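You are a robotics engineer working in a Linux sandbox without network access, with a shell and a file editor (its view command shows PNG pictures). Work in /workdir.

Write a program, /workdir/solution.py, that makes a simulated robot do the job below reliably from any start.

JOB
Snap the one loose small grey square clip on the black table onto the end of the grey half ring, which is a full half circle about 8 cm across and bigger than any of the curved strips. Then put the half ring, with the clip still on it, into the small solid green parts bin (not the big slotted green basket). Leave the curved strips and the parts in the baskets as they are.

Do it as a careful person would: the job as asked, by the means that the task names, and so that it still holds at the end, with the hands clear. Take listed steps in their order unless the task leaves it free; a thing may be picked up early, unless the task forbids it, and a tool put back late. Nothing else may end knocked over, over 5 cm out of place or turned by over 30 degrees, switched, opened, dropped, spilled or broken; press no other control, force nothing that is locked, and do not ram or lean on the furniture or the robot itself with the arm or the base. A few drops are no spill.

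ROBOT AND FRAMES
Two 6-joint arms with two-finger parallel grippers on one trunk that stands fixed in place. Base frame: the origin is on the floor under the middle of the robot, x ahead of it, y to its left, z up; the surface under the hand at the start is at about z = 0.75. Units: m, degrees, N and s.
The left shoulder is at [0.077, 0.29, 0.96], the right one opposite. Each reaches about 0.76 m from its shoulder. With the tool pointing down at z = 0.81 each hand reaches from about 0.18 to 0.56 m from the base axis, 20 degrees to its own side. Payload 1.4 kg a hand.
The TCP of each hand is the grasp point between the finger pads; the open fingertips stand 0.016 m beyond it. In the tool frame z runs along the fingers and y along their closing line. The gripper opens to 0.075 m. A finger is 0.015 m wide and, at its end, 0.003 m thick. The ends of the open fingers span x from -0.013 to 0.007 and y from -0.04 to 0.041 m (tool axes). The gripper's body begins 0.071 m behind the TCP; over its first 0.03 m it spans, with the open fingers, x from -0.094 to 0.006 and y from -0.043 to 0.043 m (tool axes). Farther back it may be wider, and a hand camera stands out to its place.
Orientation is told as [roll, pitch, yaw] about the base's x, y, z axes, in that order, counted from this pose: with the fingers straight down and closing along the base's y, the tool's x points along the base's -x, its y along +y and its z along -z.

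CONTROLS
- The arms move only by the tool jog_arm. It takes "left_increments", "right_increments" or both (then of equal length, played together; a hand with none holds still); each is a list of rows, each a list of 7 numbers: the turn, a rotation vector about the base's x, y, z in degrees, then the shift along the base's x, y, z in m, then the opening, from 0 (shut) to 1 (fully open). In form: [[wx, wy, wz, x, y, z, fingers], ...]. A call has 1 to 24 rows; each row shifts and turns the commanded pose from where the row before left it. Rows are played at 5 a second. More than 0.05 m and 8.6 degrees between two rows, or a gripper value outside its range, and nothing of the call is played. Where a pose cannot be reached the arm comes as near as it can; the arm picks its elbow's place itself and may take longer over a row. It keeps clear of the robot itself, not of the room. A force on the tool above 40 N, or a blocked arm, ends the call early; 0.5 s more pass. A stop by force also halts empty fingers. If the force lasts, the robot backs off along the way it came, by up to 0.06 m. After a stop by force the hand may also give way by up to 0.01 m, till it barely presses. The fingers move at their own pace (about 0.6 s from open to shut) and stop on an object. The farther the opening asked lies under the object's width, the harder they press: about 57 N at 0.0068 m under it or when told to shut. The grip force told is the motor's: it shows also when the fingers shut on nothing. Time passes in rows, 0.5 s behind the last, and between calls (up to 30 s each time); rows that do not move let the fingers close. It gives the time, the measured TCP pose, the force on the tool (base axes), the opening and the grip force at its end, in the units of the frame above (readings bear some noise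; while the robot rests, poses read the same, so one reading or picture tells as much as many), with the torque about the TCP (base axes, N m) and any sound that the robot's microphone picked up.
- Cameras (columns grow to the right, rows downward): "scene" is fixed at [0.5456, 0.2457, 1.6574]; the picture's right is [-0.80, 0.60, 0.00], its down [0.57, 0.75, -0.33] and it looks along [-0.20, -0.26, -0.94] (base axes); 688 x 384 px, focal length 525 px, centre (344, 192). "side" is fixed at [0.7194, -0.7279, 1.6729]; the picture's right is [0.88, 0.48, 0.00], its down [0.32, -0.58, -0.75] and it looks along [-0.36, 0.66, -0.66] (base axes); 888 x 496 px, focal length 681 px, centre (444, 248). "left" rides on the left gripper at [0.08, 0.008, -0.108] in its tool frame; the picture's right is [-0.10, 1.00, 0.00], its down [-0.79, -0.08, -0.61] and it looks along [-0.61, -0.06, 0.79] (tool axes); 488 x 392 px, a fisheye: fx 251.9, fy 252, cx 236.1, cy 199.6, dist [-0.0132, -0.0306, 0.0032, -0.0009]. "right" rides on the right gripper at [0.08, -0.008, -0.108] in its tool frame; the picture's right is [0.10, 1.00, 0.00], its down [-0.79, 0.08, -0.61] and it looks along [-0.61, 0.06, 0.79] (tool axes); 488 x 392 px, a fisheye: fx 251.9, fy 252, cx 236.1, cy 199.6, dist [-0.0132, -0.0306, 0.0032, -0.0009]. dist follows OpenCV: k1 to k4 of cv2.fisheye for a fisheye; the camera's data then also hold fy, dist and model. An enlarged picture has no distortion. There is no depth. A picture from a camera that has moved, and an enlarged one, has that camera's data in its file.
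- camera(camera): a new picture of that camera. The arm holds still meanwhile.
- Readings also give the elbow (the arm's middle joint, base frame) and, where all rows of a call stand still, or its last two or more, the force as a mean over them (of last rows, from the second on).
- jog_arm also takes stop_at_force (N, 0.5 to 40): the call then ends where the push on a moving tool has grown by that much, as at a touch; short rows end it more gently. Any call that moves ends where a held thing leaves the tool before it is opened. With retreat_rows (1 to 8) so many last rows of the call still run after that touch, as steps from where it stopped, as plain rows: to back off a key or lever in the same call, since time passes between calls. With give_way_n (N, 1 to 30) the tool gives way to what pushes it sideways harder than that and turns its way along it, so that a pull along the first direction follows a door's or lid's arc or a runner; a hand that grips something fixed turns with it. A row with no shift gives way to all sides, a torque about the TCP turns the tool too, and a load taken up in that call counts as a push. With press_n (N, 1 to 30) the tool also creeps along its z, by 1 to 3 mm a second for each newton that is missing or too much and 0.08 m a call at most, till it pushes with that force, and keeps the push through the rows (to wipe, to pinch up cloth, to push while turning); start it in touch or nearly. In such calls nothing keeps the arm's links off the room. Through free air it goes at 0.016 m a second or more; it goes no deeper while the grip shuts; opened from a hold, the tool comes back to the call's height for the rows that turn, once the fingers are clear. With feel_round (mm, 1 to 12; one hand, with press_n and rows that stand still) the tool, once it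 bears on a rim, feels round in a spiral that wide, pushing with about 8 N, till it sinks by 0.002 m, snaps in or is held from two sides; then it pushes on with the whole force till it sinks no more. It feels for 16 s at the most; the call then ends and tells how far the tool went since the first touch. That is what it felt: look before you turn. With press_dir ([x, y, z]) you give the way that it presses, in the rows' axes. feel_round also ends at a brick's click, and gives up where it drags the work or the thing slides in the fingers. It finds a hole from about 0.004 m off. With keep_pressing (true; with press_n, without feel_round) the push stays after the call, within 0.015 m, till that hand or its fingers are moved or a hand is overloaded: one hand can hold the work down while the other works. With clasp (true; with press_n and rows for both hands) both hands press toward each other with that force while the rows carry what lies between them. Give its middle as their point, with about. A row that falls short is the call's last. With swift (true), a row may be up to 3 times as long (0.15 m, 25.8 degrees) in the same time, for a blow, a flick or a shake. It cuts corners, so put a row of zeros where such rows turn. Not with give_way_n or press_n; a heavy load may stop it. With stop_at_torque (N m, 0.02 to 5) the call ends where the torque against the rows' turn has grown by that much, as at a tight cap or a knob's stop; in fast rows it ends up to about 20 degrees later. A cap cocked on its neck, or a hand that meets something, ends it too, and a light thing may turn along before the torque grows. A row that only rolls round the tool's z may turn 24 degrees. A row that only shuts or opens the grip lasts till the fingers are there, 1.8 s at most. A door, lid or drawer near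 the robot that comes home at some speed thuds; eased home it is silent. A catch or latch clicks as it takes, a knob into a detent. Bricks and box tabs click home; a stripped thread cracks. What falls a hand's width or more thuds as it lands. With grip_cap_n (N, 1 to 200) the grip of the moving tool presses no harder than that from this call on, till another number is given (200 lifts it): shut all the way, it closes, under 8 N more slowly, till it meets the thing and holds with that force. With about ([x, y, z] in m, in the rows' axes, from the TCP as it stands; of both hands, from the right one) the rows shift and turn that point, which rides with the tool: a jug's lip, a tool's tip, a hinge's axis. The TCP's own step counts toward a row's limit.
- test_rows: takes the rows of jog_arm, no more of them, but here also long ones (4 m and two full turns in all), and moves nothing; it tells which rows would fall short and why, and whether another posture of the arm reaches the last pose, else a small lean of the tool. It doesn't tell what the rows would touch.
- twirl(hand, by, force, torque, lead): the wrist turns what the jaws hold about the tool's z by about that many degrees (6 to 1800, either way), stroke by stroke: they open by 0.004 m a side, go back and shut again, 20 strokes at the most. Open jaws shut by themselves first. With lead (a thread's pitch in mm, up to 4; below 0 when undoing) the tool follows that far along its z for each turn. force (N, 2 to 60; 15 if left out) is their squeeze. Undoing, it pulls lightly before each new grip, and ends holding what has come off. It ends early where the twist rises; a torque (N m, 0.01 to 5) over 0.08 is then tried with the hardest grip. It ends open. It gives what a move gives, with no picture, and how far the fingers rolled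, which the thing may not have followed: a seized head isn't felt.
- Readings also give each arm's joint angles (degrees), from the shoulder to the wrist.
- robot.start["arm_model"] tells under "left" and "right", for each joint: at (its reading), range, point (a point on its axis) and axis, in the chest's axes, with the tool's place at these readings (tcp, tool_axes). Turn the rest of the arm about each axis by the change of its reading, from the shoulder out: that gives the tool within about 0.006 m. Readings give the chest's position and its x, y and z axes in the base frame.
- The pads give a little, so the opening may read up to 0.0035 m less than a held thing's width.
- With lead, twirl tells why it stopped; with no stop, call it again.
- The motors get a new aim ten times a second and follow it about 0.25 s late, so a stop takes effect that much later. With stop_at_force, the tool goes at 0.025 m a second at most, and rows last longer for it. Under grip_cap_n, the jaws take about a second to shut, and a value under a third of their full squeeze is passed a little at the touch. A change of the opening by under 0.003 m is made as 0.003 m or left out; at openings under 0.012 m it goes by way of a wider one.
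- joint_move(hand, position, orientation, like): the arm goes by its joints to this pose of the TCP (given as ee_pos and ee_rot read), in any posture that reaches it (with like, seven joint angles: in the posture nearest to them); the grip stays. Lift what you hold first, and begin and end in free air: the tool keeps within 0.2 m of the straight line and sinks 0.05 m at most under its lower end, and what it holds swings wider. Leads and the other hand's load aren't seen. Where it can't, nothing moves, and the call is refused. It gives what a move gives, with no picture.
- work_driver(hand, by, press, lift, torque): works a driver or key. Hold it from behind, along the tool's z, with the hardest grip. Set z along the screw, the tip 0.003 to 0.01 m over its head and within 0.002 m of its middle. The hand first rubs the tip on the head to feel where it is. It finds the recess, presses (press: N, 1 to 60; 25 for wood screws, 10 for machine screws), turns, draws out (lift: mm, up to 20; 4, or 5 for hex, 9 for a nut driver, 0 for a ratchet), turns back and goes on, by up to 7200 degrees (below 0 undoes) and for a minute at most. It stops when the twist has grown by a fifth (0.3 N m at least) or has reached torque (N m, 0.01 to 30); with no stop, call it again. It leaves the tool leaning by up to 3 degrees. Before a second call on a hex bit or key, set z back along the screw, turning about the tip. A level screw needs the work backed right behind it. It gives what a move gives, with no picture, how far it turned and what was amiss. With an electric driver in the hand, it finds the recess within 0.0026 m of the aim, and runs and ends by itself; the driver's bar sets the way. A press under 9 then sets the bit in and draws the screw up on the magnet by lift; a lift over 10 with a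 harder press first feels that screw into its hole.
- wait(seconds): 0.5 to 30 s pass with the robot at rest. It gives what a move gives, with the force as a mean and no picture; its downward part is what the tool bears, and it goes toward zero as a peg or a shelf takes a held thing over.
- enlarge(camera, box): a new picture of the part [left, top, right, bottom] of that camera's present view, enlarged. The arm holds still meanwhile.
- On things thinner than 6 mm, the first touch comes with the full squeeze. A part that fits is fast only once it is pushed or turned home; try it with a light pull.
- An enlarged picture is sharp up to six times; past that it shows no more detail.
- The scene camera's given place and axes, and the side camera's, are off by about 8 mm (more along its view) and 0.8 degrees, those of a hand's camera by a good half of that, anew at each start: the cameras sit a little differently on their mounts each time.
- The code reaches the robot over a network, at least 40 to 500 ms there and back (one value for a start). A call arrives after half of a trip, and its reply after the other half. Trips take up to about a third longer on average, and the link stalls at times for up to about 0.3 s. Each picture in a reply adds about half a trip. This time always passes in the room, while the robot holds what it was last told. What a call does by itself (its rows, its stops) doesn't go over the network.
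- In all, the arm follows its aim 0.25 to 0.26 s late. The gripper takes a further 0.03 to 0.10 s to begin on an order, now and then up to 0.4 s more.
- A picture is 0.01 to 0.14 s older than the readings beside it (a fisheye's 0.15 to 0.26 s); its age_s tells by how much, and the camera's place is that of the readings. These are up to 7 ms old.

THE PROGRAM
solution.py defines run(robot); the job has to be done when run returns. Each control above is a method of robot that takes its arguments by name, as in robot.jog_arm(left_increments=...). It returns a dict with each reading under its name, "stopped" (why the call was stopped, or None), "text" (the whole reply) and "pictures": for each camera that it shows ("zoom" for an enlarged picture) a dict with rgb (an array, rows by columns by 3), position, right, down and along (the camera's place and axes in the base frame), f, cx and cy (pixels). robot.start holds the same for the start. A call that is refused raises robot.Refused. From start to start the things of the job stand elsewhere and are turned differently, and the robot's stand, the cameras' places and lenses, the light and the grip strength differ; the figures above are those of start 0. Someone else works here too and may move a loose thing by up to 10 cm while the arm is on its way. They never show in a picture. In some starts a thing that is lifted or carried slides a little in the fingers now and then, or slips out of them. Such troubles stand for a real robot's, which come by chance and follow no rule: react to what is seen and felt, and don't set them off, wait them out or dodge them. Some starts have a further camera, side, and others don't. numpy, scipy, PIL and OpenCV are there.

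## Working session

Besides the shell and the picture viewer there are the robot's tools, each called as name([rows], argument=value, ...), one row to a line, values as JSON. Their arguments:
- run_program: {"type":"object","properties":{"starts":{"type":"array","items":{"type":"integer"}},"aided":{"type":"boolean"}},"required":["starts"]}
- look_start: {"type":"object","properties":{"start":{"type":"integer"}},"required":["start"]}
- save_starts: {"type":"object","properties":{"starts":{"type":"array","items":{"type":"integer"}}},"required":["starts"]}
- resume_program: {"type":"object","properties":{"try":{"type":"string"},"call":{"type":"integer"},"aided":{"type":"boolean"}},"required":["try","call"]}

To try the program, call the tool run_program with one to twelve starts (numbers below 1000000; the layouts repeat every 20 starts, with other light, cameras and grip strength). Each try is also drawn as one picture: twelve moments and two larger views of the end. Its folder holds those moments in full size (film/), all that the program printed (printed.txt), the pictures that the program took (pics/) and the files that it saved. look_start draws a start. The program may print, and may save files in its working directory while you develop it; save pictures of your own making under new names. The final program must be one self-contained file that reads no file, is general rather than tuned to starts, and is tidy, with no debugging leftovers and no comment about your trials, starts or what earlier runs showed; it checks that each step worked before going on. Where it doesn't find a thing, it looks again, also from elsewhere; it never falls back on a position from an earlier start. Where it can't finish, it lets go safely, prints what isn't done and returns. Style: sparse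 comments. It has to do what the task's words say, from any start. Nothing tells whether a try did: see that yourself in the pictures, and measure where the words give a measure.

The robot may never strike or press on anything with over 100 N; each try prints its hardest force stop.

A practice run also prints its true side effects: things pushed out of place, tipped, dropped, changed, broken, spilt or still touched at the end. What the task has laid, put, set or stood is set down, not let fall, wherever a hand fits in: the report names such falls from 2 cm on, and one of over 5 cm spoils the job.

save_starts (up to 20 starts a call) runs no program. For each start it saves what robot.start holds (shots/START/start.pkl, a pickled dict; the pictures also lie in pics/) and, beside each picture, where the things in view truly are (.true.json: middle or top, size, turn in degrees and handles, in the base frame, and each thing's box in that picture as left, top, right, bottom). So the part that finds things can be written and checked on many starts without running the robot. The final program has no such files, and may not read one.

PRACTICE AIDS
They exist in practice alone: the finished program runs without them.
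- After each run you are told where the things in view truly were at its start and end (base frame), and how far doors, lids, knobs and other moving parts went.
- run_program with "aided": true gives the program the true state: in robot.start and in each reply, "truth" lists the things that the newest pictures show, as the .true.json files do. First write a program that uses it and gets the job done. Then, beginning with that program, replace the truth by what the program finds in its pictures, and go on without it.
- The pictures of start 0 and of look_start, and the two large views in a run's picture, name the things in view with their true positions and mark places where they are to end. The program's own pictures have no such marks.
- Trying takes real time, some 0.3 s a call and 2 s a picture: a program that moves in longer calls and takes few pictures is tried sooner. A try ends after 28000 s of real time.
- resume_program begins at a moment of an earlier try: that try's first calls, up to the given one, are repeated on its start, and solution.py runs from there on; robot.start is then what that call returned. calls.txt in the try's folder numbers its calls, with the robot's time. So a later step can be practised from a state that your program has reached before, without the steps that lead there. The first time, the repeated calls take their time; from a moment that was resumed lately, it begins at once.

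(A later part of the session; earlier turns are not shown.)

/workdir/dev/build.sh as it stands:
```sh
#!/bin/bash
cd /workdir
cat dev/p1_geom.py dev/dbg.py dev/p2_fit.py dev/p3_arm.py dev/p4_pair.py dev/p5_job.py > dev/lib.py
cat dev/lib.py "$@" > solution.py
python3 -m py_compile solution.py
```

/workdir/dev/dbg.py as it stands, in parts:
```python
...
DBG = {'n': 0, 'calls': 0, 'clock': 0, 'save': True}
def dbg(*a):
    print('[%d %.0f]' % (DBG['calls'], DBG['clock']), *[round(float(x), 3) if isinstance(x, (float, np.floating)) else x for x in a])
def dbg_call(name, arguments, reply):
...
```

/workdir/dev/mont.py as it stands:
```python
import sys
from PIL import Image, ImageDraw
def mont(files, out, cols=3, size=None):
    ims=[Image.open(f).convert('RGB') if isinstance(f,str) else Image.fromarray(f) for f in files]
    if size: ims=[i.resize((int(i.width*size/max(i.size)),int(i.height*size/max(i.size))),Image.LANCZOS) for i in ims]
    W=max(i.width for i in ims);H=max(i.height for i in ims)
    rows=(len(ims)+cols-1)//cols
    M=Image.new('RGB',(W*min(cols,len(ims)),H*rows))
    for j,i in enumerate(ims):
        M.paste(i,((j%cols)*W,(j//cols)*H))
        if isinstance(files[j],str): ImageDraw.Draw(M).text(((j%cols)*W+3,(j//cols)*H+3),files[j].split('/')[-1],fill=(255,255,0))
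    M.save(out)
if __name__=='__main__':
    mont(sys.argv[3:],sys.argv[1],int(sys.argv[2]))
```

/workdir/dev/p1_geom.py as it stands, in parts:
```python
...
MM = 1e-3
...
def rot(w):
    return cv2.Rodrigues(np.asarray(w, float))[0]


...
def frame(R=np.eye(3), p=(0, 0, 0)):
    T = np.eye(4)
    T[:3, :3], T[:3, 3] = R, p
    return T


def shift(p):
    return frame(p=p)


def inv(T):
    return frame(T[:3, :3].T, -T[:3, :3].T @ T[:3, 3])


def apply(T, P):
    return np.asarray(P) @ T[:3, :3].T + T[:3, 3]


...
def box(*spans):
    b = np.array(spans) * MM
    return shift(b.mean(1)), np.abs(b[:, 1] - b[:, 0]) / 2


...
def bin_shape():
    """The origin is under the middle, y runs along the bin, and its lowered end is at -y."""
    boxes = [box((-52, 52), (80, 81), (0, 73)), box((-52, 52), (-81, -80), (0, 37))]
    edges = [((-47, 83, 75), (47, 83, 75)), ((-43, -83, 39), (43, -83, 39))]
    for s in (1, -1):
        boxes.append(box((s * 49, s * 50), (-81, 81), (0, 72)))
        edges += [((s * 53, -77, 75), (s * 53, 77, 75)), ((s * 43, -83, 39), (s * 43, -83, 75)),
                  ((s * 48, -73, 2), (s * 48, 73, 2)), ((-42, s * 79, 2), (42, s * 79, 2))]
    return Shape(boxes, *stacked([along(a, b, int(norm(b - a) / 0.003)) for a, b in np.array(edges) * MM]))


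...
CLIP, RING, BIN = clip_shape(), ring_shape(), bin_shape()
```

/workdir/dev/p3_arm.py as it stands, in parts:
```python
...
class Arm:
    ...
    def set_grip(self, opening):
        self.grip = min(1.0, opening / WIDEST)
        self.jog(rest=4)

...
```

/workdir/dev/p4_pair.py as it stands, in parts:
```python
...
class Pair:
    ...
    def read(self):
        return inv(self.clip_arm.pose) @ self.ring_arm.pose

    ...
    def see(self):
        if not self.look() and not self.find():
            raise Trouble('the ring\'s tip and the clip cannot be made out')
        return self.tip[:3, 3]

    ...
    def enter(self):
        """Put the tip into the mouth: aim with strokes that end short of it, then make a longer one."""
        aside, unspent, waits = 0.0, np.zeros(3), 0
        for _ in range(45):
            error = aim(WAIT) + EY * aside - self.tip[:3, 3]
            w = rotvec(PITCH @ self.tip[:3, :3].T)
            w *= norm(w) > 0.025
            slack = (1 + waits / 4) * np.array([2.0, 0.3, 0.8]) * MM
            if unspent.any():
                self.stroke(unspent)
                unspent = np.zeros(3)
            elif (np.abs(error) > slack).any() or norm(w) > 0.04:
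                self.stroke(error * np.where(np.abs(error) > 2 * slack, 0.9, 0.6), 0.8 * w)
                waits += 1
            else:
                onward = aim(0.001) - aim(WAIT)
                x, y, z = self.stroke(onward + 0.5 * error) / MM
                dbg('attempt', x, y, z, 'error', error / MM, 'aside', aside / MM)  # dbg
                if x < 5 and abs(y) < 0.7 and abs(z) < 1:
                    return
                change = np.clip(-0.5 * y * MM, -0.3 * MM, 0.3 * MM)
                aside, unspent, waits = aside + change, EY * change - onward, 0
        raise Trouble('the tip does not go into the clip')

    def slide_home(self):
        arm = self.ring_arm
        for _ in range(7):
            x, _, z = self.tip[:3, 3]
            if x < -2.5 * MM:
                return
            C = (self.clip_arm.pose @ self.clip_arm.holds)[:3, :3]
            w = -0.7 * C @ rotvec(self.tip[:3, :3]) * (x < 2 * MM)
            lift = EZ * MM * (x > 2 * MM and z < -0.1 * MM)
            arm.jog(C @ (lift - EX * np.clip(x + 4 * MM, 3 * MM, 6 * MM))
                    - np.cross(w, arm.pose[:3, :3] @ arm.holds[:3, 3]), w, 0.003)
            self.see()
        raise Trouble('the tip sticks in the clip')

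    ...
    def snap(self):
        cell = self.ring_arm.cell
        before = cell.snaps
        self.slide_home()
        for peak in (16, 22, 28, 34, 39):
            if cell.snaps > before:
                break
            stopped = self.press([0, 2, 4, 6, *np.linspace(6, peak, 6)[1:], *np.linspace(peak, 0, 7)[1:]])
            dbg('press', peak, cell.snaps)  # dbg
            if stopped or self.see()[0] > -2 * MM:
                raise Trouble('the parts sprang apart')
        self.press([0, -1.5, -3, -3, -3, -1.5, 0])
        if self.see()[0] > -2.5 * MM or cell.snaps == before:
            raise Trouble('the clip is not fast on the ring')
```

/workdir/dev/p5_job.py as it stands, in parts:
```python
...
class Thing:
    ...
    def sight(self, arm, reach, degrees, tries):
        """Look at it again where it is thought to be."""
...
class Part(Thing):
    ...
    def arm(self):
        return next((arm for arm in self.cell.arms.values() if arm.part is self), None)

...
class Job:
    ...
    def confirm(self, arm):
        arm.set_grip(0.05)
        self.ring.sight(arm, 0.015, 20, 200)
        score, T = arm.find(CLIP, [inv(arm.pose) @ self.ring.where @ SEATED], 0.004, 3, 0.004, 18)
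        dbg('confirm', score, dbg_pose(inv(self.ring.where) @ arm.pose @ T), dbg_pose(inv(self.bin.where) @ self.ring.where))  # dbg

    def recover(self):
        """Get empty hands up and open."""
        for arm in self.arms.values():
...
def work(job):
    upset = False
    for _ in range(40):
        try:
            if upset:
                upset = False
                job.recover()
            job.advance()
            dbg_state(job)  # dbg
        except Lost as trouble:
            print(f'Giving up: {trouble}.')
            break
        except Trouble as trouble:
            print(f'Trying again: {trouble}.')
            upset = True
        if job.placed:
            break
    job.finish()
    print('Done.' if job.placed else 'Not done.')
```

run_program(starts=[0])

```text
start 0: the program ran to its end; ended at 170 s after 155 calls; force stops 0; side effects: none; picture: runs/026_start0/film.png
truly, at the start (base frame, m): half ring middle [0.402, -0.025, 0.754], turned -103.0 degrees; green spare bin middle [0.527, 0.166, 0.787], turned -178.0 degrees; grey clip middle [0.377, -0.17, 0.752], turned -90.0 degrees; counter key middle [0.429, -0.29, 0.808], slid to -0.0 (shut 0.0, open 0.006); tally counter middle [0.425, -0.29, 0.773], turned -90.0 degrees; reset knob middle [0.427, -0.319, 0.78], turned to -0.0 degrees (shut 0.0, open 360.0)
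truly, at the end (base frame, m): half ring middle [0.516, 0.154, 0.759], turned 121.0 degrees; green spare bin middle [0.527, 0.166, 0.787], turned -178.0 degrees; counter key middle [0.429, -0.29, 0.808], slid to -0.0 (shut 0.0, open 0.006); tally counter middle [0.425, -0.29, 0.773], turned -90.0 degrees; reset knob middle [0.427, -0.319, 0.78], turned to -0.0 degrees (shut 0.0, open 360.0); grey clip middle [0.506, 0.191, 0.762], turned 119.0 degrees; parts scale tare button middle [0.414, -0.523, 0.769], slid to -0.0 (shut 0.0, open 0.002); parts scale middle [0.5, -0.468, 0.759], turned -90.0 degrees; small screwdriver middle [0.666, -0.235, 0.757], turned -140.0 degrees
truly, parts that move: counter key slides from 0 (shut) to 6 (open) mm: -0 at the start, -0 to -0 on the way, -0 at the end; reset knob turns from 0 (shut) to 360 (open) degrees: -0 at the start, -0 to -0 on the way, -0 at the end; parts scale tare button slides from 0 (shut) to 2 (open) mm: -0 at the start, -0 to -0 on the way, -0 at the end
5 -0.22  0.16] deg
[68 81] held ring 0.728 [0.01 0.91 0.01] mm [-0.31 -0.04 -0.84] deg
[70 81] pair [0.7  0.89 0.59 0.77] X [30.09  1.94  5.54] mm [ 1.35 -6.54 -6.47] deg
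[75 86] pair [0.69 0.96 0.67 0.72] X [21.38 -0.62 -6.63] mm [-0.25  2.69  0.47] deg
[79 88] pair [0.69 0.9  0.69 0.72] X [14.27 -0.68 -2.37] mm [ 0.12  2.35 -0.11] deg
[82 91] pair [0.68 0.95 0.63 0.72] X [10.43 -0.08 -3.73] mm [-0.22  2.06  0.09] deg
[85 94] pair [0.69 0.86 0.67 0.69] X [ 8.67  0.37 -2.74] mm [-0.06  1.81  0.06] deg
[88 97] pair [0.67 0.98 0.67 0.69] X [ 6.94  2.37 -0.78] mm [-0.08  1.87 -1.38] deg
[88 97] attempt 6.94 2.366 -0.782 error [ 0.33 -0.37  0.71] aside 0.0
[91 100] pair [0.69 0.92 0.66 0.68] X [ 9.66 -0.49 -1.05] mm [-0.04  1.89 -0.29] deg
[94 102] pair [0.7  0.98 0.66 0.72] X [ 9.45  0.49 -3.03] mm [-0.18  2.17 -0.29] deg
[97 105] pair [0.67 0.83 0.66 0.66] X [ 8.55 -0.24 -1.43] mm [-0.44  1.57 -0.09] deg
[100 108] pair [0.67 0.96 0.68 0.68] X [ 6.94  2.66 -1.27] mm [-0.36  1.72 -1.48] deg
[100 108] attempt 6.943 2.662 -1.274 error [ 0.45 -0.06 -0.59] aside -0.3
[103 111] pair [0.69 0.94 0.67 0.66] X [ 9.09 -0.37 -1.99] mm [-0.45  1.68 -0.2 ] deg
[106 114] pair [0.66 0.91 0.64 0.68] X [ 2.06 -0.26 -0.08] mm [-0.68  1.02 -0.47] deg
[106 114] attempt 2.063 -0.259 -0.08 error [-0.09 -0.23 -0.03] aside -0.6
[109 116] pair [0.62 0.94 0.62 0.73] X [-4.   -0.05  0.39] mm [-0.26  1.64 -0.34] deg
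[110 120] TEXT heard: snap
[110 120] press 16 1
[112 120] pair [0.59 0.93 0.58 0.67] X [-5.21 -0.17  0.24] mm [-0.36  1.43 -0.25] deg
[115 123] pair [0.59 0.92 0.37 0.65] X [-3.61 -0.17 -0.98] mm [-0.71  1.82 -0.27] deg
[124 136] search bin 0.856 0.718 [530.86 172.21 742.59] mm [ -2.58  -1.8  177.5 ] deg
[125 136] held ring 0.747 [-0.29 -0.2  -0.47] mm [-0.61 -0.67  0.19] deg
[125 136] placing 14.618 [538.61 167.64 775.68] mm [-4.11 -4.16 91.15] deg
[127 140] sight bin 0.653 [-1.16 13.81  1.31] mm [-1.74  0.54  1.22] deg
[130 142] sight bin 0.525 [ 0.58 -2.97 -3.77] mm [ 1.68 -0.51 -0.59] deg
[133 145] sight bin 0.663 [ 2.02 -3.78 -0.65] mm [-1.71 -2.52  0.53] deg
[136 147] sight bin 0.671 [-2.5   1.59  2.55] mm [ 0.12  1.8  -0.33] deg
[139 149] sight bin 0.652 [ 1.78  3.04 -1.9 ] mm [-0.07  0.21  0.03] deg
[144 153] sight bin 0.655 [-0.42 -0.31  0.35] mm [-0.13  0.01 -0.03] deg
[145 153] held ring 0.677 [0.28 0.66 0.34] mm [ 0.07  0.56 -0.42] deg
[151 162] sight ring 0.489 [-7.64 -3.4  -0.23] mm [23.16 -3.56  9.91] deg
Trying again: the ring is no longer where it was.
Done.
```

```bash
cd /workdir; head -42 runs/026_start0/printed.txt | cut -c1-160; ls runs/026_start0/f0*.jpg | tail -12; python3 dev/mont.py /tmp/m.png 3 $(ls runs/026_start0/f0*.jpg | tail -9); python3 -c "
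from PIL import Image
i=Image.open('/tmp/m.png'); i.resize((1600,1600)).save('/tmp/m.png')"
```

```text
[4 5] calibrate right 0.719 [-1.75 -3.62  0.78] mm [-0.04 -0.43  0.27] deg
[7 8] search clip 0.924 0.929 [ 362.25 -175.84  758.29] mm [  6.97  -0.08 178.98] deg
[12 17] calibrate left 0.892 [ 1.86  0.32 -1.04] mm [-0.26 -0.11 -0.15] deg
[15 20] search ring 0.963 0.912 [372.38 -45.92 753.8 ] mm [-69.57 -70.72  66.92] deg
[20 29] sight ring 0.899 [-9.01 -4.56  1.43] mm [0.14 0.43 0.53] deg
[25 33] sight ring 0.818 [-1.87 -0.99  1.07] mm [ 0.1   0.57 -0.01] deg
[29 36] sight ring 0.797 [-0.58 -0.29  0.08] mm [-0.14 -0.32  0.33] deg
[33 40] touch 11.977 [10.6 11.6 11.9 12. ]
[34 40] sight ring 0.808 [-0.4   0.56  1.24] mm [ 0.21  0.58 -0.22] deg
[34 40] at [0.47 0.38 0.91] mm [0.18 0.28 0.02] deg
[37 44] held ring 0.744 [ 1.04 -0.51  2.07] mm [-0.72  1.38  0.78] deg
[44 56] sight clip 0.847 [-7.75 -1.13  2.28] mm [ 0.12 -0.64  0.04] deg
[47 58] sight clip 0.862 [-1.77  0.66  1.02] mm [ 0.27 -0.02 -0.27] deg
[52 62] sight clip 0.857 [-0.71  0.21 -0.07] mm [0.08 0.02 0.  ] deg
[56 66] touch 11.7 [ 9.4 12.1 12.9 13. ]
[57 66] sight clip 0.855 [-1.22 -0.27 -0.48] mm [-0.03 -0.04  0.01] deg
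[57 66] at [0.02 0.08 0.72] mm [ 0.05 -0.24 -0.  ] deg
[60 70] held clip 0.772 [0.21 0.06 0.71] mm [ 0.02 -0.24  0.09] deg
[67 81] held clip 0.64 [-0.16 -0.01 -0.24] mm [-0.15 -0.22  0.16] deg
[68 81] held ring 0.728 [0.01 0.91 0.01] mm [-0.31 -0.04 -0.84] deg
[70 81] pair [0.7  0.89 0.59 0.77] X [30.09  1.94  5.54] mm [ 1.35 -6.54 -6.47] deg
[75 86] pair [0.69 0.96 0.67 0.72] X [21.38 -0.62 -6.63] mm [-0.25  2.69  0.47] deg
[79 88] pair [0.69 0.9  0.69 0.72] X [14.27 -0.68 -2.37] mm [ 0.12  2.35 -0.11] deg
[82 91] pair [0.68 0.95 0.63 0.72] X [10.43 -0.08 -3.73] mm [-0.22  2.06  0.09] deg
[85 94] pair [0.69 0.86 0.67 0.69] X [ 8.67  0.37 -2.74] mm [-0.06  1.81  0.06] deg
[88 97] pair [0.67 0.98 0.67 0.69] X [ 6.94  2.37 -0.78] mm [-0.08  1.87 -1.38] deg
[88 97] attempt 6.94 2.366 -0.782 error [ 0.33 -0.37  0.71] aside 0.0
[91 100] pair [0.69 0.92 0.66 0.68] X [ 9.66 -0.49 -1.05] mm [-0.04  1.89 -0.29] deg
[94 102] pair [0.7  0.98 0.66 0.72] X [ 9.45  0.49 -3.03] mm [-0.18  2.17 -0.29] deg
[97 105] pair [0.67 0.83 0.66 0.66] X [ 8.55 -0.24 -1.43] mm [-0.44  1.57 -0.09] deg
[100 108] pair [0.67 0.96 0.68 0.68] X [ 6.94  2.66 -1.27] mm [-0.36  1.72 -1.48] deg
[100 108] attempt 6.943 2.662 -1.274 error [ 0.45 -0.06 -0.59] aside -0.3
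[103 111] pair [0.69 0.94 0.67 0.66] X [ 9.09 -0.37 -1.99] mm [-0.45  1.68 -0.2 ] deg
[106 114] pair [0.66 0.91 0.64 0.68] X [ 2.06 -0.26 -0.08] mm [-0.68  1.02 -0.47] deg
[106 114] attempt 2.063 -0.259 -0.08 error [-0.09 -0.23 -0.03] aside -0.6
[109 116] pair [0.62 0.94 0.62 0.73] X [-4.   -0.05  0.39] mm [-0.26  1.64 -0.34] deg
[110 120] TEXT heard: snap
[110 120] press 16 1
[112 120] pair [0.59 0.93 0.58 0.67] X [-5.21 -0.17  0.24] mm [-0.36  1.43 -0.25] deg
[115 123] pair [0.59 0.92 0.37 0.65] X [-3.61 -0.17 -0.98] mm [-0.71  1.82 -0.27] deg
[124 136] search bin 0.856 0.718 [530.86 172.21 742.59] mm [ -2.58  -1.8  177.5 ] deg
[125 136] held ring 0.747 [-0.29 -0.2  -0.47] mm [-0.61 -0.67  0.19] deg
runs/026_start0/f033_c115_pair.jpg
runs/026_start0/f034_c123_wide.jpg
runs/026_start0/f035_c124_other.jpg
runs/026_start0/f036_c125_ring.jpg
runs/026_start0/f037_c127_other.jpg
runs/026_start0/f038_c130_other.jpg
runs/026_start0/f039_c133_other.jpg
runs/026_start0/f040_c136_other.jpg
runs/026_start0/f041_c139_other.jpg
runs/026_start0/f042_c144_other.jpg
runs/026_start0/f043_c145_ring.jpg
runs/026_start0/f044_c151_ring.jpg
```

View /workdir/runs/026_start0/film.png

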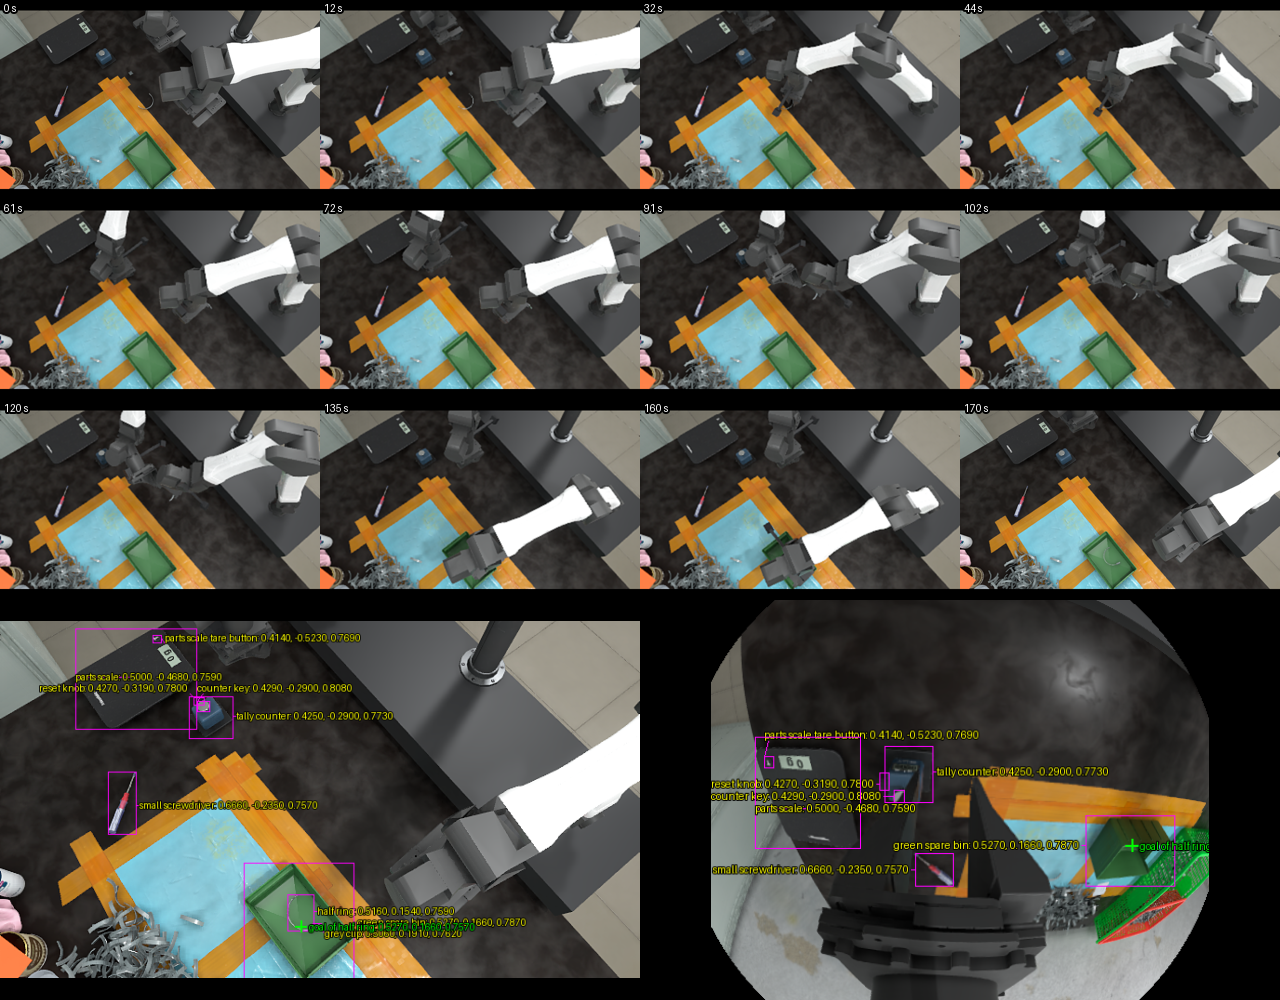

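View /tmp/m.png

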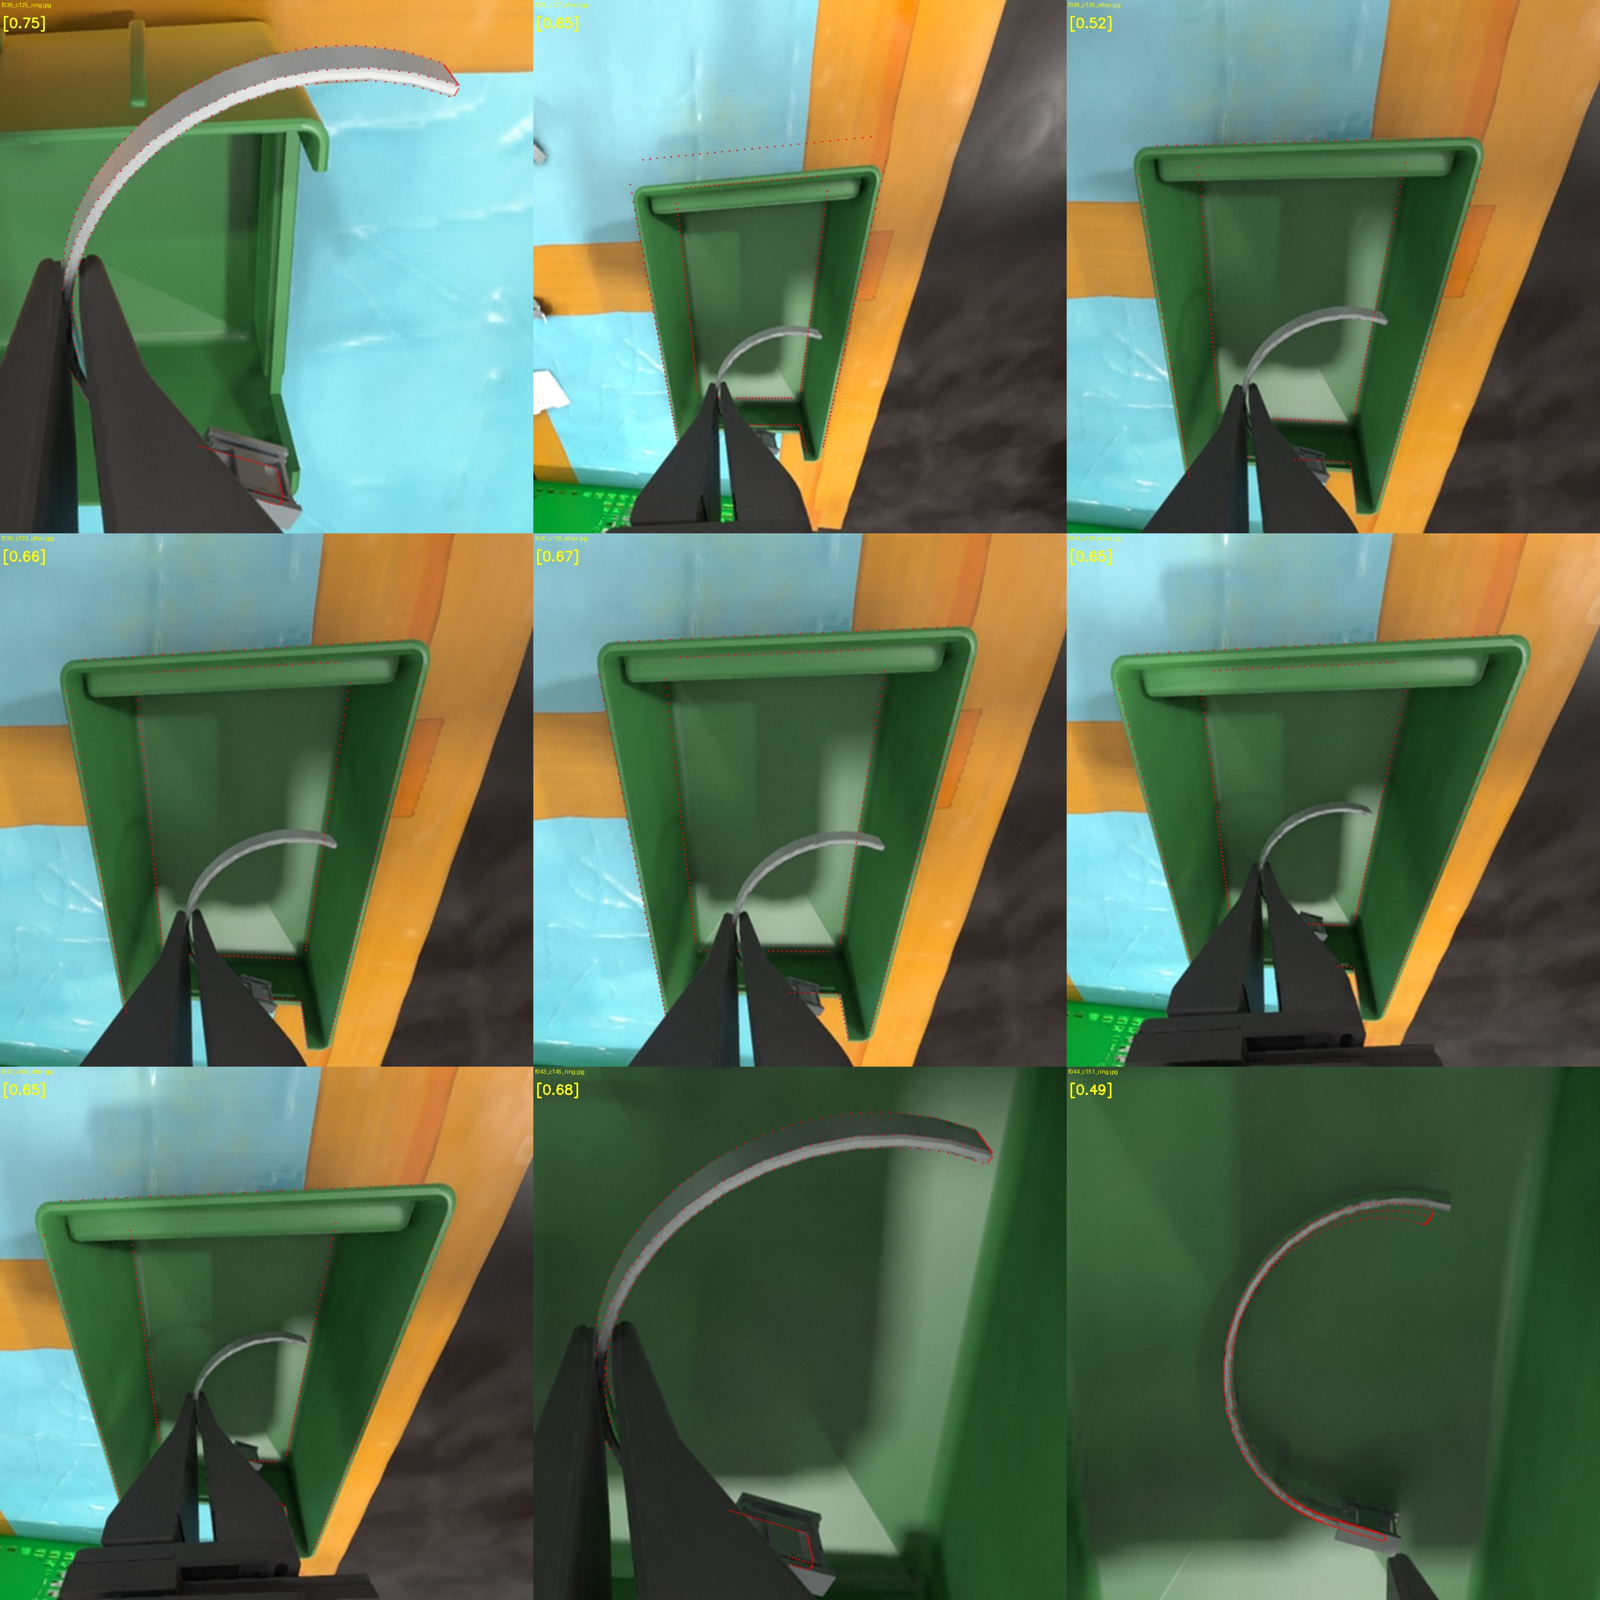

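```bash
cd /workdir; python3 dev/mont.py /tmp/m.png 2 runs/026_start0/f0{24,31,32,33}*pair.jpg;  python3 -c "
from PIL import Image
i=Image.open('/tmp/m.png'); i.resize((1800,1200)).save('/tmp/m.png')"; ls runs/026_start0/*pair*
```

```text
runs/026_start0/f019_c070_pair.jpg
runs/026_start0/f020_c075_pair.jpg
runs/026_start0/f021_c079_pair.jpg
runs/026_start0/f022_c082_pair.jpg
runs/026_start0/f023_c085_pair.jpg
runs/026_start0/f024_c088_pair.jpg
runs/026_start0/f025_c091_pair.jpg
runs/026_start0/f026_c094_pair.jpg
runs/026_start0/f027_c097_pair.jpg
runs/026_start0/f028_c100_pair.jpg
runs/026_start0/f029_c103_pair.jpg
runs/026_start0/f030_c106_pair.jpg
runs/026_start0/f031_c109_pair.jpg
runs/026_start0/f032_c112_pair.jpg
runs/026_start0/f033_c115_pair.jpg
```

View /tmp/m.png

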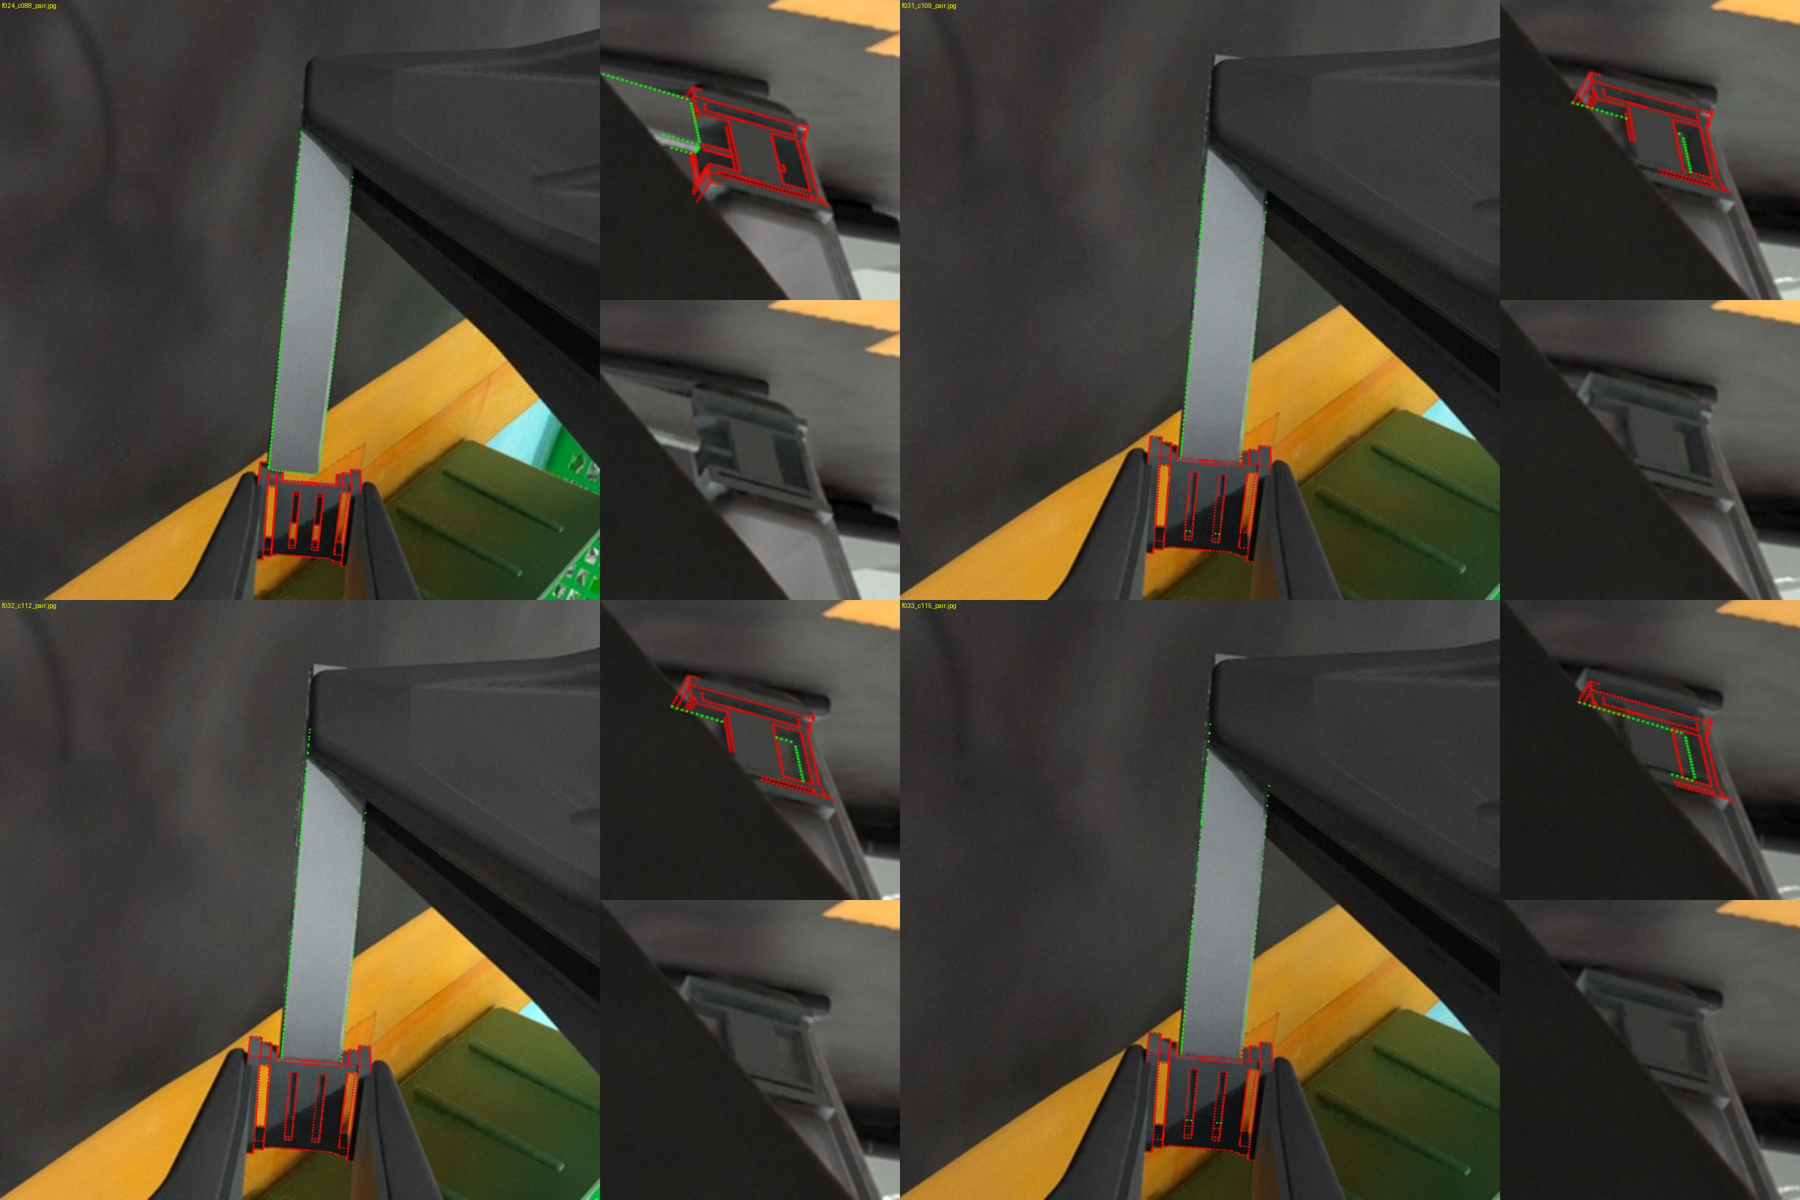

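```bash
cd /workdir; python3 - <<'E'
def sub(path, *pairs):
    s=open(path).read()
    for a,b in pairs:
        assert a in s, a
        s=s.replace(a,b)
    open(path,'w').write(s)
open('dev/ed.py','w').write('''def sub(path, *pairs):
    path = '/workdir/dev/' + path
    s=open(path).read()
    for a,b in pairs:
        assert s.count(a) == 1, (s.count(a), a)
        s=s.replace(a,b)
    open(path,'w').write(s)
def cut(path, a, b, new):
    path = '/workdir/dev/' + path
    s=open(path).read()
    i=s.index(a); j=s.index(b, i) if b else len(s)
    open(path,'w').write(s[:i]+new+s[j:])
''')
sub('dev/dbg.py', ("""    print('[%d %.0f]' % (DBG['calls'], DBG['clock']), *[round(float(x), 3) if isinstance(x, (float, np.floating)) else x for x in a])""",
"""    print('[%d %.0f]' % (DBG['calls'], DBG['clock']), *[round(float(x), 3) if isinstance(x, (float, np.floating)) else x for x in a], file=open('log.txt', 'a') if DBG['save'] else sys.stdout)"""))
sub('dev/p1_geom.py', ("box((-52, 52), (-81, -80), (0, 37))]","box((-52, 52), (-81, -80), (0, 37)), box((-45, 45), (72, 81), (52, 62))]"))
sub('dev/p4_pair.py', ("if stopped or self.see()[0] > -2 * MM:","if stopped or self.see()[0] > MM:"),("if self.see()[0] > -2.5 * MM or cell.snaps == before:","if self.see()[0] > 0.5 * MM or cell.snaps == before:"),
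 ("if x < -2.5 * MM:","if x < -2 * MM:"),("aside, unspent, waits = 0.0, np.zeros(3), 0","aside, unspent, waits = -0.5 * MM * self.ring_arm.side * self.clip_arm.part.face, np.zeros(3), 0"))
sub('dev/p5_job.py', ("""        arm.set_grip(0.05)
        self.ring.sight(arm, 0.015, 20, 200)
""","""        arm.set_grip(0.05)
        ring = self.ring
        up = ring.where[:3, :3] @ ring.up * ring.face
        middle = shift(apply(ring.where, RING.P.mean(0)))
        ring.where = middle @ frame(rot(np.cross(up, self.bin.where[:3, 2]))) @ inv(middle) @ ring.where
        ring.sight(arm, 0.015, 9, 120)
"""), ("            print(f'Trying again: {trouble}.')\n","            print(f'Trying again: {trouble}.')\n            dbg('TROUBLE', trouble)  # dbg\n"))
E
dev/build.sh
cat > dev/sum.sh <<'E'
#!/bin/bash
# brief digest of the logs of a run
for d in /workdir/runs/$1_start*; do echo "== $(basename $d) looks $(grep -c pair $d/log.txt) attempts $(grep -c attempt $d/log.txt) press $(grep press $d/log.txt | awk '{printf "%s ", $4}')"; grep -E "TROUBLE|STOPPED|TEXT|confirm" $d/log.txt | grep -v "heard: snap" | cut -c1-${2:-170}; done
E
chmod +x dev/sum.sh
```

```text
(no output)
```

run_program(starts=[1,2,3,5,6,7])

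```text
start 1: the program ran to its end; ended at 233 s after 204 calls; force stops 0; side effects: none; picture: runs/027_start1/film.png
truly, at the start (base frame, m): half ring middle [0.402, 0.025, 0.754], turned -103.0 degrees; green spare bin middle [0.489, 0.311, 0.787], turned 112.0 degrees; grey clip middle [0.377, -0.12, 0.752], turned -90.0 degrees; counter key middle [0.429, -0.24, 0.808], slid to -0.0 (shut 0.0, open 0.006); tally counter middle [0.425, -0.24, 0.773], turned -90.0 degrees; reset knob middle [0.427, -0.269, 0.78], turned to -0.0 degrees (shut 0.0, open 360.0)
truly, at the end (base frame, m): half ring middle [0.486, 0.319, 0.759], turned 61.0 degrees; green spare bin middle [0.489, 0.311, 0.787], turned 112.0 degrees; counter key middle [0.429, -0.24, 0.808], slid to -0.0 (shut 0.0, open 0.006); reset knob middle [0.427, -0.269, 0.78], turned to -0.0 degrees (shut 0.0, open 360.0); tally counter middle [0.425, -0.24, 0.773], turned -90.0 degrees; grey clip middle [0.513, 0.345, 0.762], turned 54.0 degrees; parts scale tare button middle [0.414, -0.473, 0.769], slid to -0.0 (shut 0.0, open 0.002); parts scale middle [0.5, -0.418, 0.759], turned -90.0 degrees; small screwdriver middle [0.666, -0.185, 0.757], turned -140.0 degrees
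truly, parts that move: counter key slides from 0 (shut) to 6 (open) mm: -0 at the start, -0 to -0 on the way, -0 at the end; reset knob turns from 0 (shut) to 360 (open) degrees: -0 at the start, -0 to -0 on the way, -0 at the end; parts scale tare button slides from 0 (shut) to 2 (open) mm: -0 at the start, -0 to -0 on the way, -0 at the end
Done.

start 2: the program ran to its end; ended at 164 s after 145 calls; force stops 0; side effects: none; picture: runs/027_start2/film.png
truly, at the start (base frame, m): half ring middle [0.452, 0.025, 0.754], turned -103.0 degrees; green spare bin middle [0.566, 0.245, 0.787], turned -112.0 degrees; grey clip middle [0.427, -0.12, 0.752], turned -90.0 degrees; counter key middle [0.479, -0.24, 0.808], slid to -0.0 (shut 0.0, open 0.006); tally counter middle [0.475, -0.24, 0.773], turned -90.0 degrees; reset knob middle [0.477, -0.269, 0.78], turned to -0.0 degrees (shut 0.0, open 360.0)
truly, at the end (base frame, m): half ring middle [0.558, 0.246, 0.759], turned 51.0 degrees; green spare bin middle [0.566, 0.245, 0.787], turned -112.0 degrees; counter key middle [0.479, -0.24, 0.808], slid to -0.0 (shut 0.0, open 0.006); reset knob middle [0.477, -0.269, 0.78], turned to -0.0 degrees (shut 0.0, open 360.0); tally counter middle [0.475, -0.24, 0.773], turned -90.0 degrees; parts scale tare button middle [0.464, -0.473, 0.769], slid to -0.0 (shut 0.0, open 0.002); grey clip middle [0.589, 0.268, 0.762], turned 45.0 degrees; parts scale middle [0.55, -0.418, 0.759], turned -90.0 degrees
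truly, parts that move: counter key slides from 0 (shut) to 6 (open) mm: -0 at the start, -0 to -0 on the way, -0 at the end; reset knob turns from 0 (shut) to 360 (open) degrees: -0 at the start, -0 to -0 on the way, -0 at the end; parts scale tare button slides from 0 (shut) to 2 (open) mm: -0 at the start, -0 to -0 on the way, -0 at the end
Done.

start 3: the program ran to its end; ended at 928 s after 760 calls; force stops 0; side effects: none; picture: runs/027_start3/film.png
truly, at the start (base frame, m): half ring middle [0.402, -0.025, 0.754], turned -103.0 degrees; green spare bin middle [0.512, 0.147, 0.787], turned -13.0 degrees; grey clip middle [0.377, -0.17, 0.752], turned -90.0 degrees; counter key middle [0.429, -0.29, 0.808], slid to -0.0 (shut 0.0, open 0.006); tally counter middle [0.425, -0.29, 0.773], turned -90.0 degrees; reset knob middle [0.427, -0.319, 0.78], turned to -0.0 degrees (shut 0.0, open 360.0); parts scale middle [0.5, -0.468, 0.759], turned -90.0 degrees
truly, at the end (base frame, m): half ring middle [0.304, -0.113, 0.754], turned 107.0 degrees; green spare bin middle [0.512, 0.147, 0.787], turned -13.0 degrees; counter key middle [0.429, -0.29, 0.808], slid to -0.0 (shut 0.0, open 0.006); tally counter middle [0.425, -0.29, 0.773], turned -90.0 degrees; reset knob middle [0.427, -0.319, 0.78], turned to -0.0 degrees (shut 0.0, open 360.0); grey clip middle [0.311, 0.063, 0.752], turned -118.0 degrees; parts scale tare button middle [0.414, -0.523, 0.769], slid to -0.0 (shut 0.0, open 0.002); parts scale middle [0.5, -0.468, 0.759], turned -90.0 degrees; small screwdriver middle [0.666, -0.235, 0.757], turned -140.0 degrees
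truly, parts that move: counter key slides from 0 (shut) to 6 (open) mm: -0 at the start, -0 to -0 on the way, -0 at the end; reset knob turns from 0 (shut) to 360 (open) degrees: -0 at the start, -0 to -0 on the way, -0 at the end; parts scale tare button slides from 0 (shut) to 2 (open) mm: -0 at the start, -0 to -0 on the way, -0 at the end
Trying again: the tip sticks in the clip.
Trying again: the ring slipped out of the fingers.
Not done.

start 5: the program ran to its end; ended at 151 s after 141 calls; force stops 0; side effects: none; picture: runs/027_start5/film.png
truly, at the start (base frame, m): half ring middle [0.402, -0.025, 0.754], turned -103.0 degrees; green spare bin middle [0.575, 0.211, 0.787], turned -93.0 degrees; grey clip middle [0.377, -0.17, 0.752], turned -90.0 degrees; counter key middle [0.429, -0.29, 0.808], slid to -0.0 (shut 0.0, open 0.006); tally counter middle [0.425, -0.29, 0.773], turned -90.0 degrees; reset knob middle [0.427, -0.319, 0.78], turned to -0.0 degrees (shut 0.0, open 360.0)
truly, at the end (base frame, m): half ring middle [0.569, 0.217, 0.759], turned 33.0 degrees; green spare bin middle [0.575, 0.211, 0.787], turned -93.0 degrees; counter key middle [0.429, -0.29, 0.808], slid to -0.0 (shut 0.0, open 0.006); tally counter middle [0.425, -0.29, 0.773], turned -90.0 degrees; reset knob middle [0.427, -0.319, 0.78], turned to -0.0 degrees (shut 0.0, open 360.0); parts scale tare button middle [0.414, -0.523, 0.769], slid to -0.0 (shut 0.0, open 0.002); parts scale middle [0.5, -0.468, 0.759], turned -90.0 degrees; grey clip middle [0.606, 0.228, 0.762], turned 24.0 degrees; small screwdriver middle [0.666, -0.235, 0.757], turned -140.0 degrees
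truly, parts that move: counter key slides from 0 (shut) to 6 (open) mm: -0 at the start, -0 to -0 on the way, -0 at the end; reset knob turns from 0 (shut) to 360 (open) degrees: -0 at the start, -0 to -0 on the way, -0 at the end; parts scale tare button slides from 0 (shut) to 2 (open) mm: -0 at the start, -0 to -0 on the way, -0 at the end
Done.

start 6: the program ran to its end; ended at 166 s after 152 calls; force stops 0; side effects: none; picture: runs/027_start6/film.png
truly, at the start (base frame, m): half ring middle [0.402, -0.025, 0.754], turned -103.0 degrees; green spare bin middle [0.476, 0.268, 0.787], turned -62.0 degrees; parts scale tare button middle [0.414, -0.523, 0.769], slid to -0.0 (shut 0.0, open 0.002); counter key middle [0.429, -0.29, 0.808], slid to -0.0 (shut 0.0, open 0.006); reset knob middle [0.427, -0.319, 0.78], turned to -0.0 degrees (shut 0.0, open 360.0); tally counter middle [0.425, -0.29, 0.773], turned -90.0 degrees; parts scale middle [0.5, -0.468, 0.759], turned -90.0 degrees; grey clip middle [0.377, -0.17, 0.752], turned -90.0 degrees
truly, at the end (base frame, m): half ring middle [0.468, 0.273, 0.759], turned 60.0 degrees; green spare bin middle [0.476, 0.268, 0.787], turned -62.0 degrees; counter key middle [0.429, -0.29, 0.808], slid to -0.0 (shut 0.0, open 0.006); tally counter middle [0.425, -0.29, 0.773], turned -90.0 degrees; reset knob middle [0.427, -0.319, 0.78], turned to -0.0 degrees (shut 0.0, open 360.0); grey clip middle [0.495, 0.3, 0.762], turned 55.0 degrees; parts scale tare button middle [0.414, -0.523, 0.769], slid to -0.0 (shut 0.0, open 0.002); parts scale middle [0.5, -0.468, 0.759], turned -90.0 degrees; small screwdriver middle [0.666, -0.235, 0.757], turned -140.0 degrees
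truly, parts that move: parts scale tare button slides from 0 (shut) to 2 (open) mm: -0 at the start, -0 to -0 on the way, -0 at the end; counter key slides from 0 (shut) to 6 (open) mm: -0 at the start, -0 to -0 on the way, -0 at the end; reset knob turns from 0 (shut) to 360 (open) degrees: -0 at the start, -0 to -0 on the way, -0 at the end
Done.

start 7: the program ran to its end; ended at 795 s after 636 calls; force stops 0; side effects: none; picture: runs/027_start7/film.png
truly, at the start (base frame, m): half ring middle [0.452, -0.075, 0.754], turned -103.0 degrees; green spare bin middle [0.539, 0.219, 0.787], turned 53.0 degrees; grey clip middle [0.427, -0.22, 0.752], turned -90.0 degrees; counter key middle [0.479, -0.34, 0.808], slid to -0.0 (shut 0.0, open 0.006); tally counter middle [0.475, -0.34, 0.773], turned -90.0 degrees; reset knob middle [0.477, -0.369, 0.78], turned to -0.0 degrees (shut 0.0, open 360.0)
truly, at the end (base frame, m): half ring middle [0.493, 0.218, 0.759], turned 81.0 degrees; green spare bin middle [0.523, 0.211, 0.787], turned 44.0 degrees; counter key middle [0.479, -0.34, 0.808], slid to -0.0 (shut 0.0, open 0.006); tally counter middle [0.475, -0.34, 0.773], turned -90.0 degrees; reset knob middle [0.477, -0.369, 0.78], turned to -0.0 degrees (shut 0.0, open 360.0); grey clip middle [0.51, 0.253, 0.762], turned 77.0 degrees; parts scale tare button middle [0.464, -0.573, 0.769], slid to -0.0 (shut 0.0, open 0.002); parts scale middle [0.55, -0.518, 0.759], turned -90.0 degrees
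truly, parts that move: counter key slides from 0 (shut) to 6 (open) mm: -0 at the start, -0 to -0 on the way, -0 at the end; reset knob turns from 0 (shut) to 360 (open) degrees: -0 at the start, -0 to -0 on the way, -0 at the end; parts scale tare button slides from 0 (shut) to 2 (open) mm: -0 at the start, -0 to -0 on the way, -0 at the end
Trying again: the ring slipped out of the fingers.
Trying again: the ring is no longer where it was.
Trying again: the ring is no longer where it was.
Trying again: the ring is no longer where it was.
Trying again: the ring is no longer where it was.
Trying again: the ring is no longer where it was.
Trying again: the ring is no longer where it was.
Trying again: the ring is no longer where it was.
Trying again: the ring is no longer where it was.
Trying again: the ring is no longer where it was.
Trying again: the ring is no longer where it was.
Trying again: the ring is no longer where it was.
Trying again: the ring is no longer where it was.
Trying again: the ring is no longer where it was.
Trying again: the ring is no longer where it was.
Trying again: the ring is no longer where it was.
Trying again: the ring is no longer where it was.
Trying again: the ring is no longer where it was.
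Trying again: the ring is no longer where it was.
Trying again: the ring is no longer where it was.
Trying again: the ring is no longer where it was.
Trying again: the ring is no longer where it was.
Trying again: the ring is no longer where it was.
Trying again: the ring is no longer where it was.
Trying again: the ring is no longer where it was.
Trying again: the ring is no longer where it was.
Trying again: the ring is no longer where it was.
Trying again: the ring is no longer where it was.
Trying again: the ring is no longer where it was.
Trying again: the ring is no longer where it was.
Trying again: the ring is no longer where it was.
Trying again: the ring is no longer where it was.
Trying again: the ring is no longer where it was.
Trying again: the ring is no longer where it was.
Trying again: the ring is no longer where it was.
Trying again: the ring is no longer where it was.
Trying again: the ring is no longer where it was.
Not done.
```

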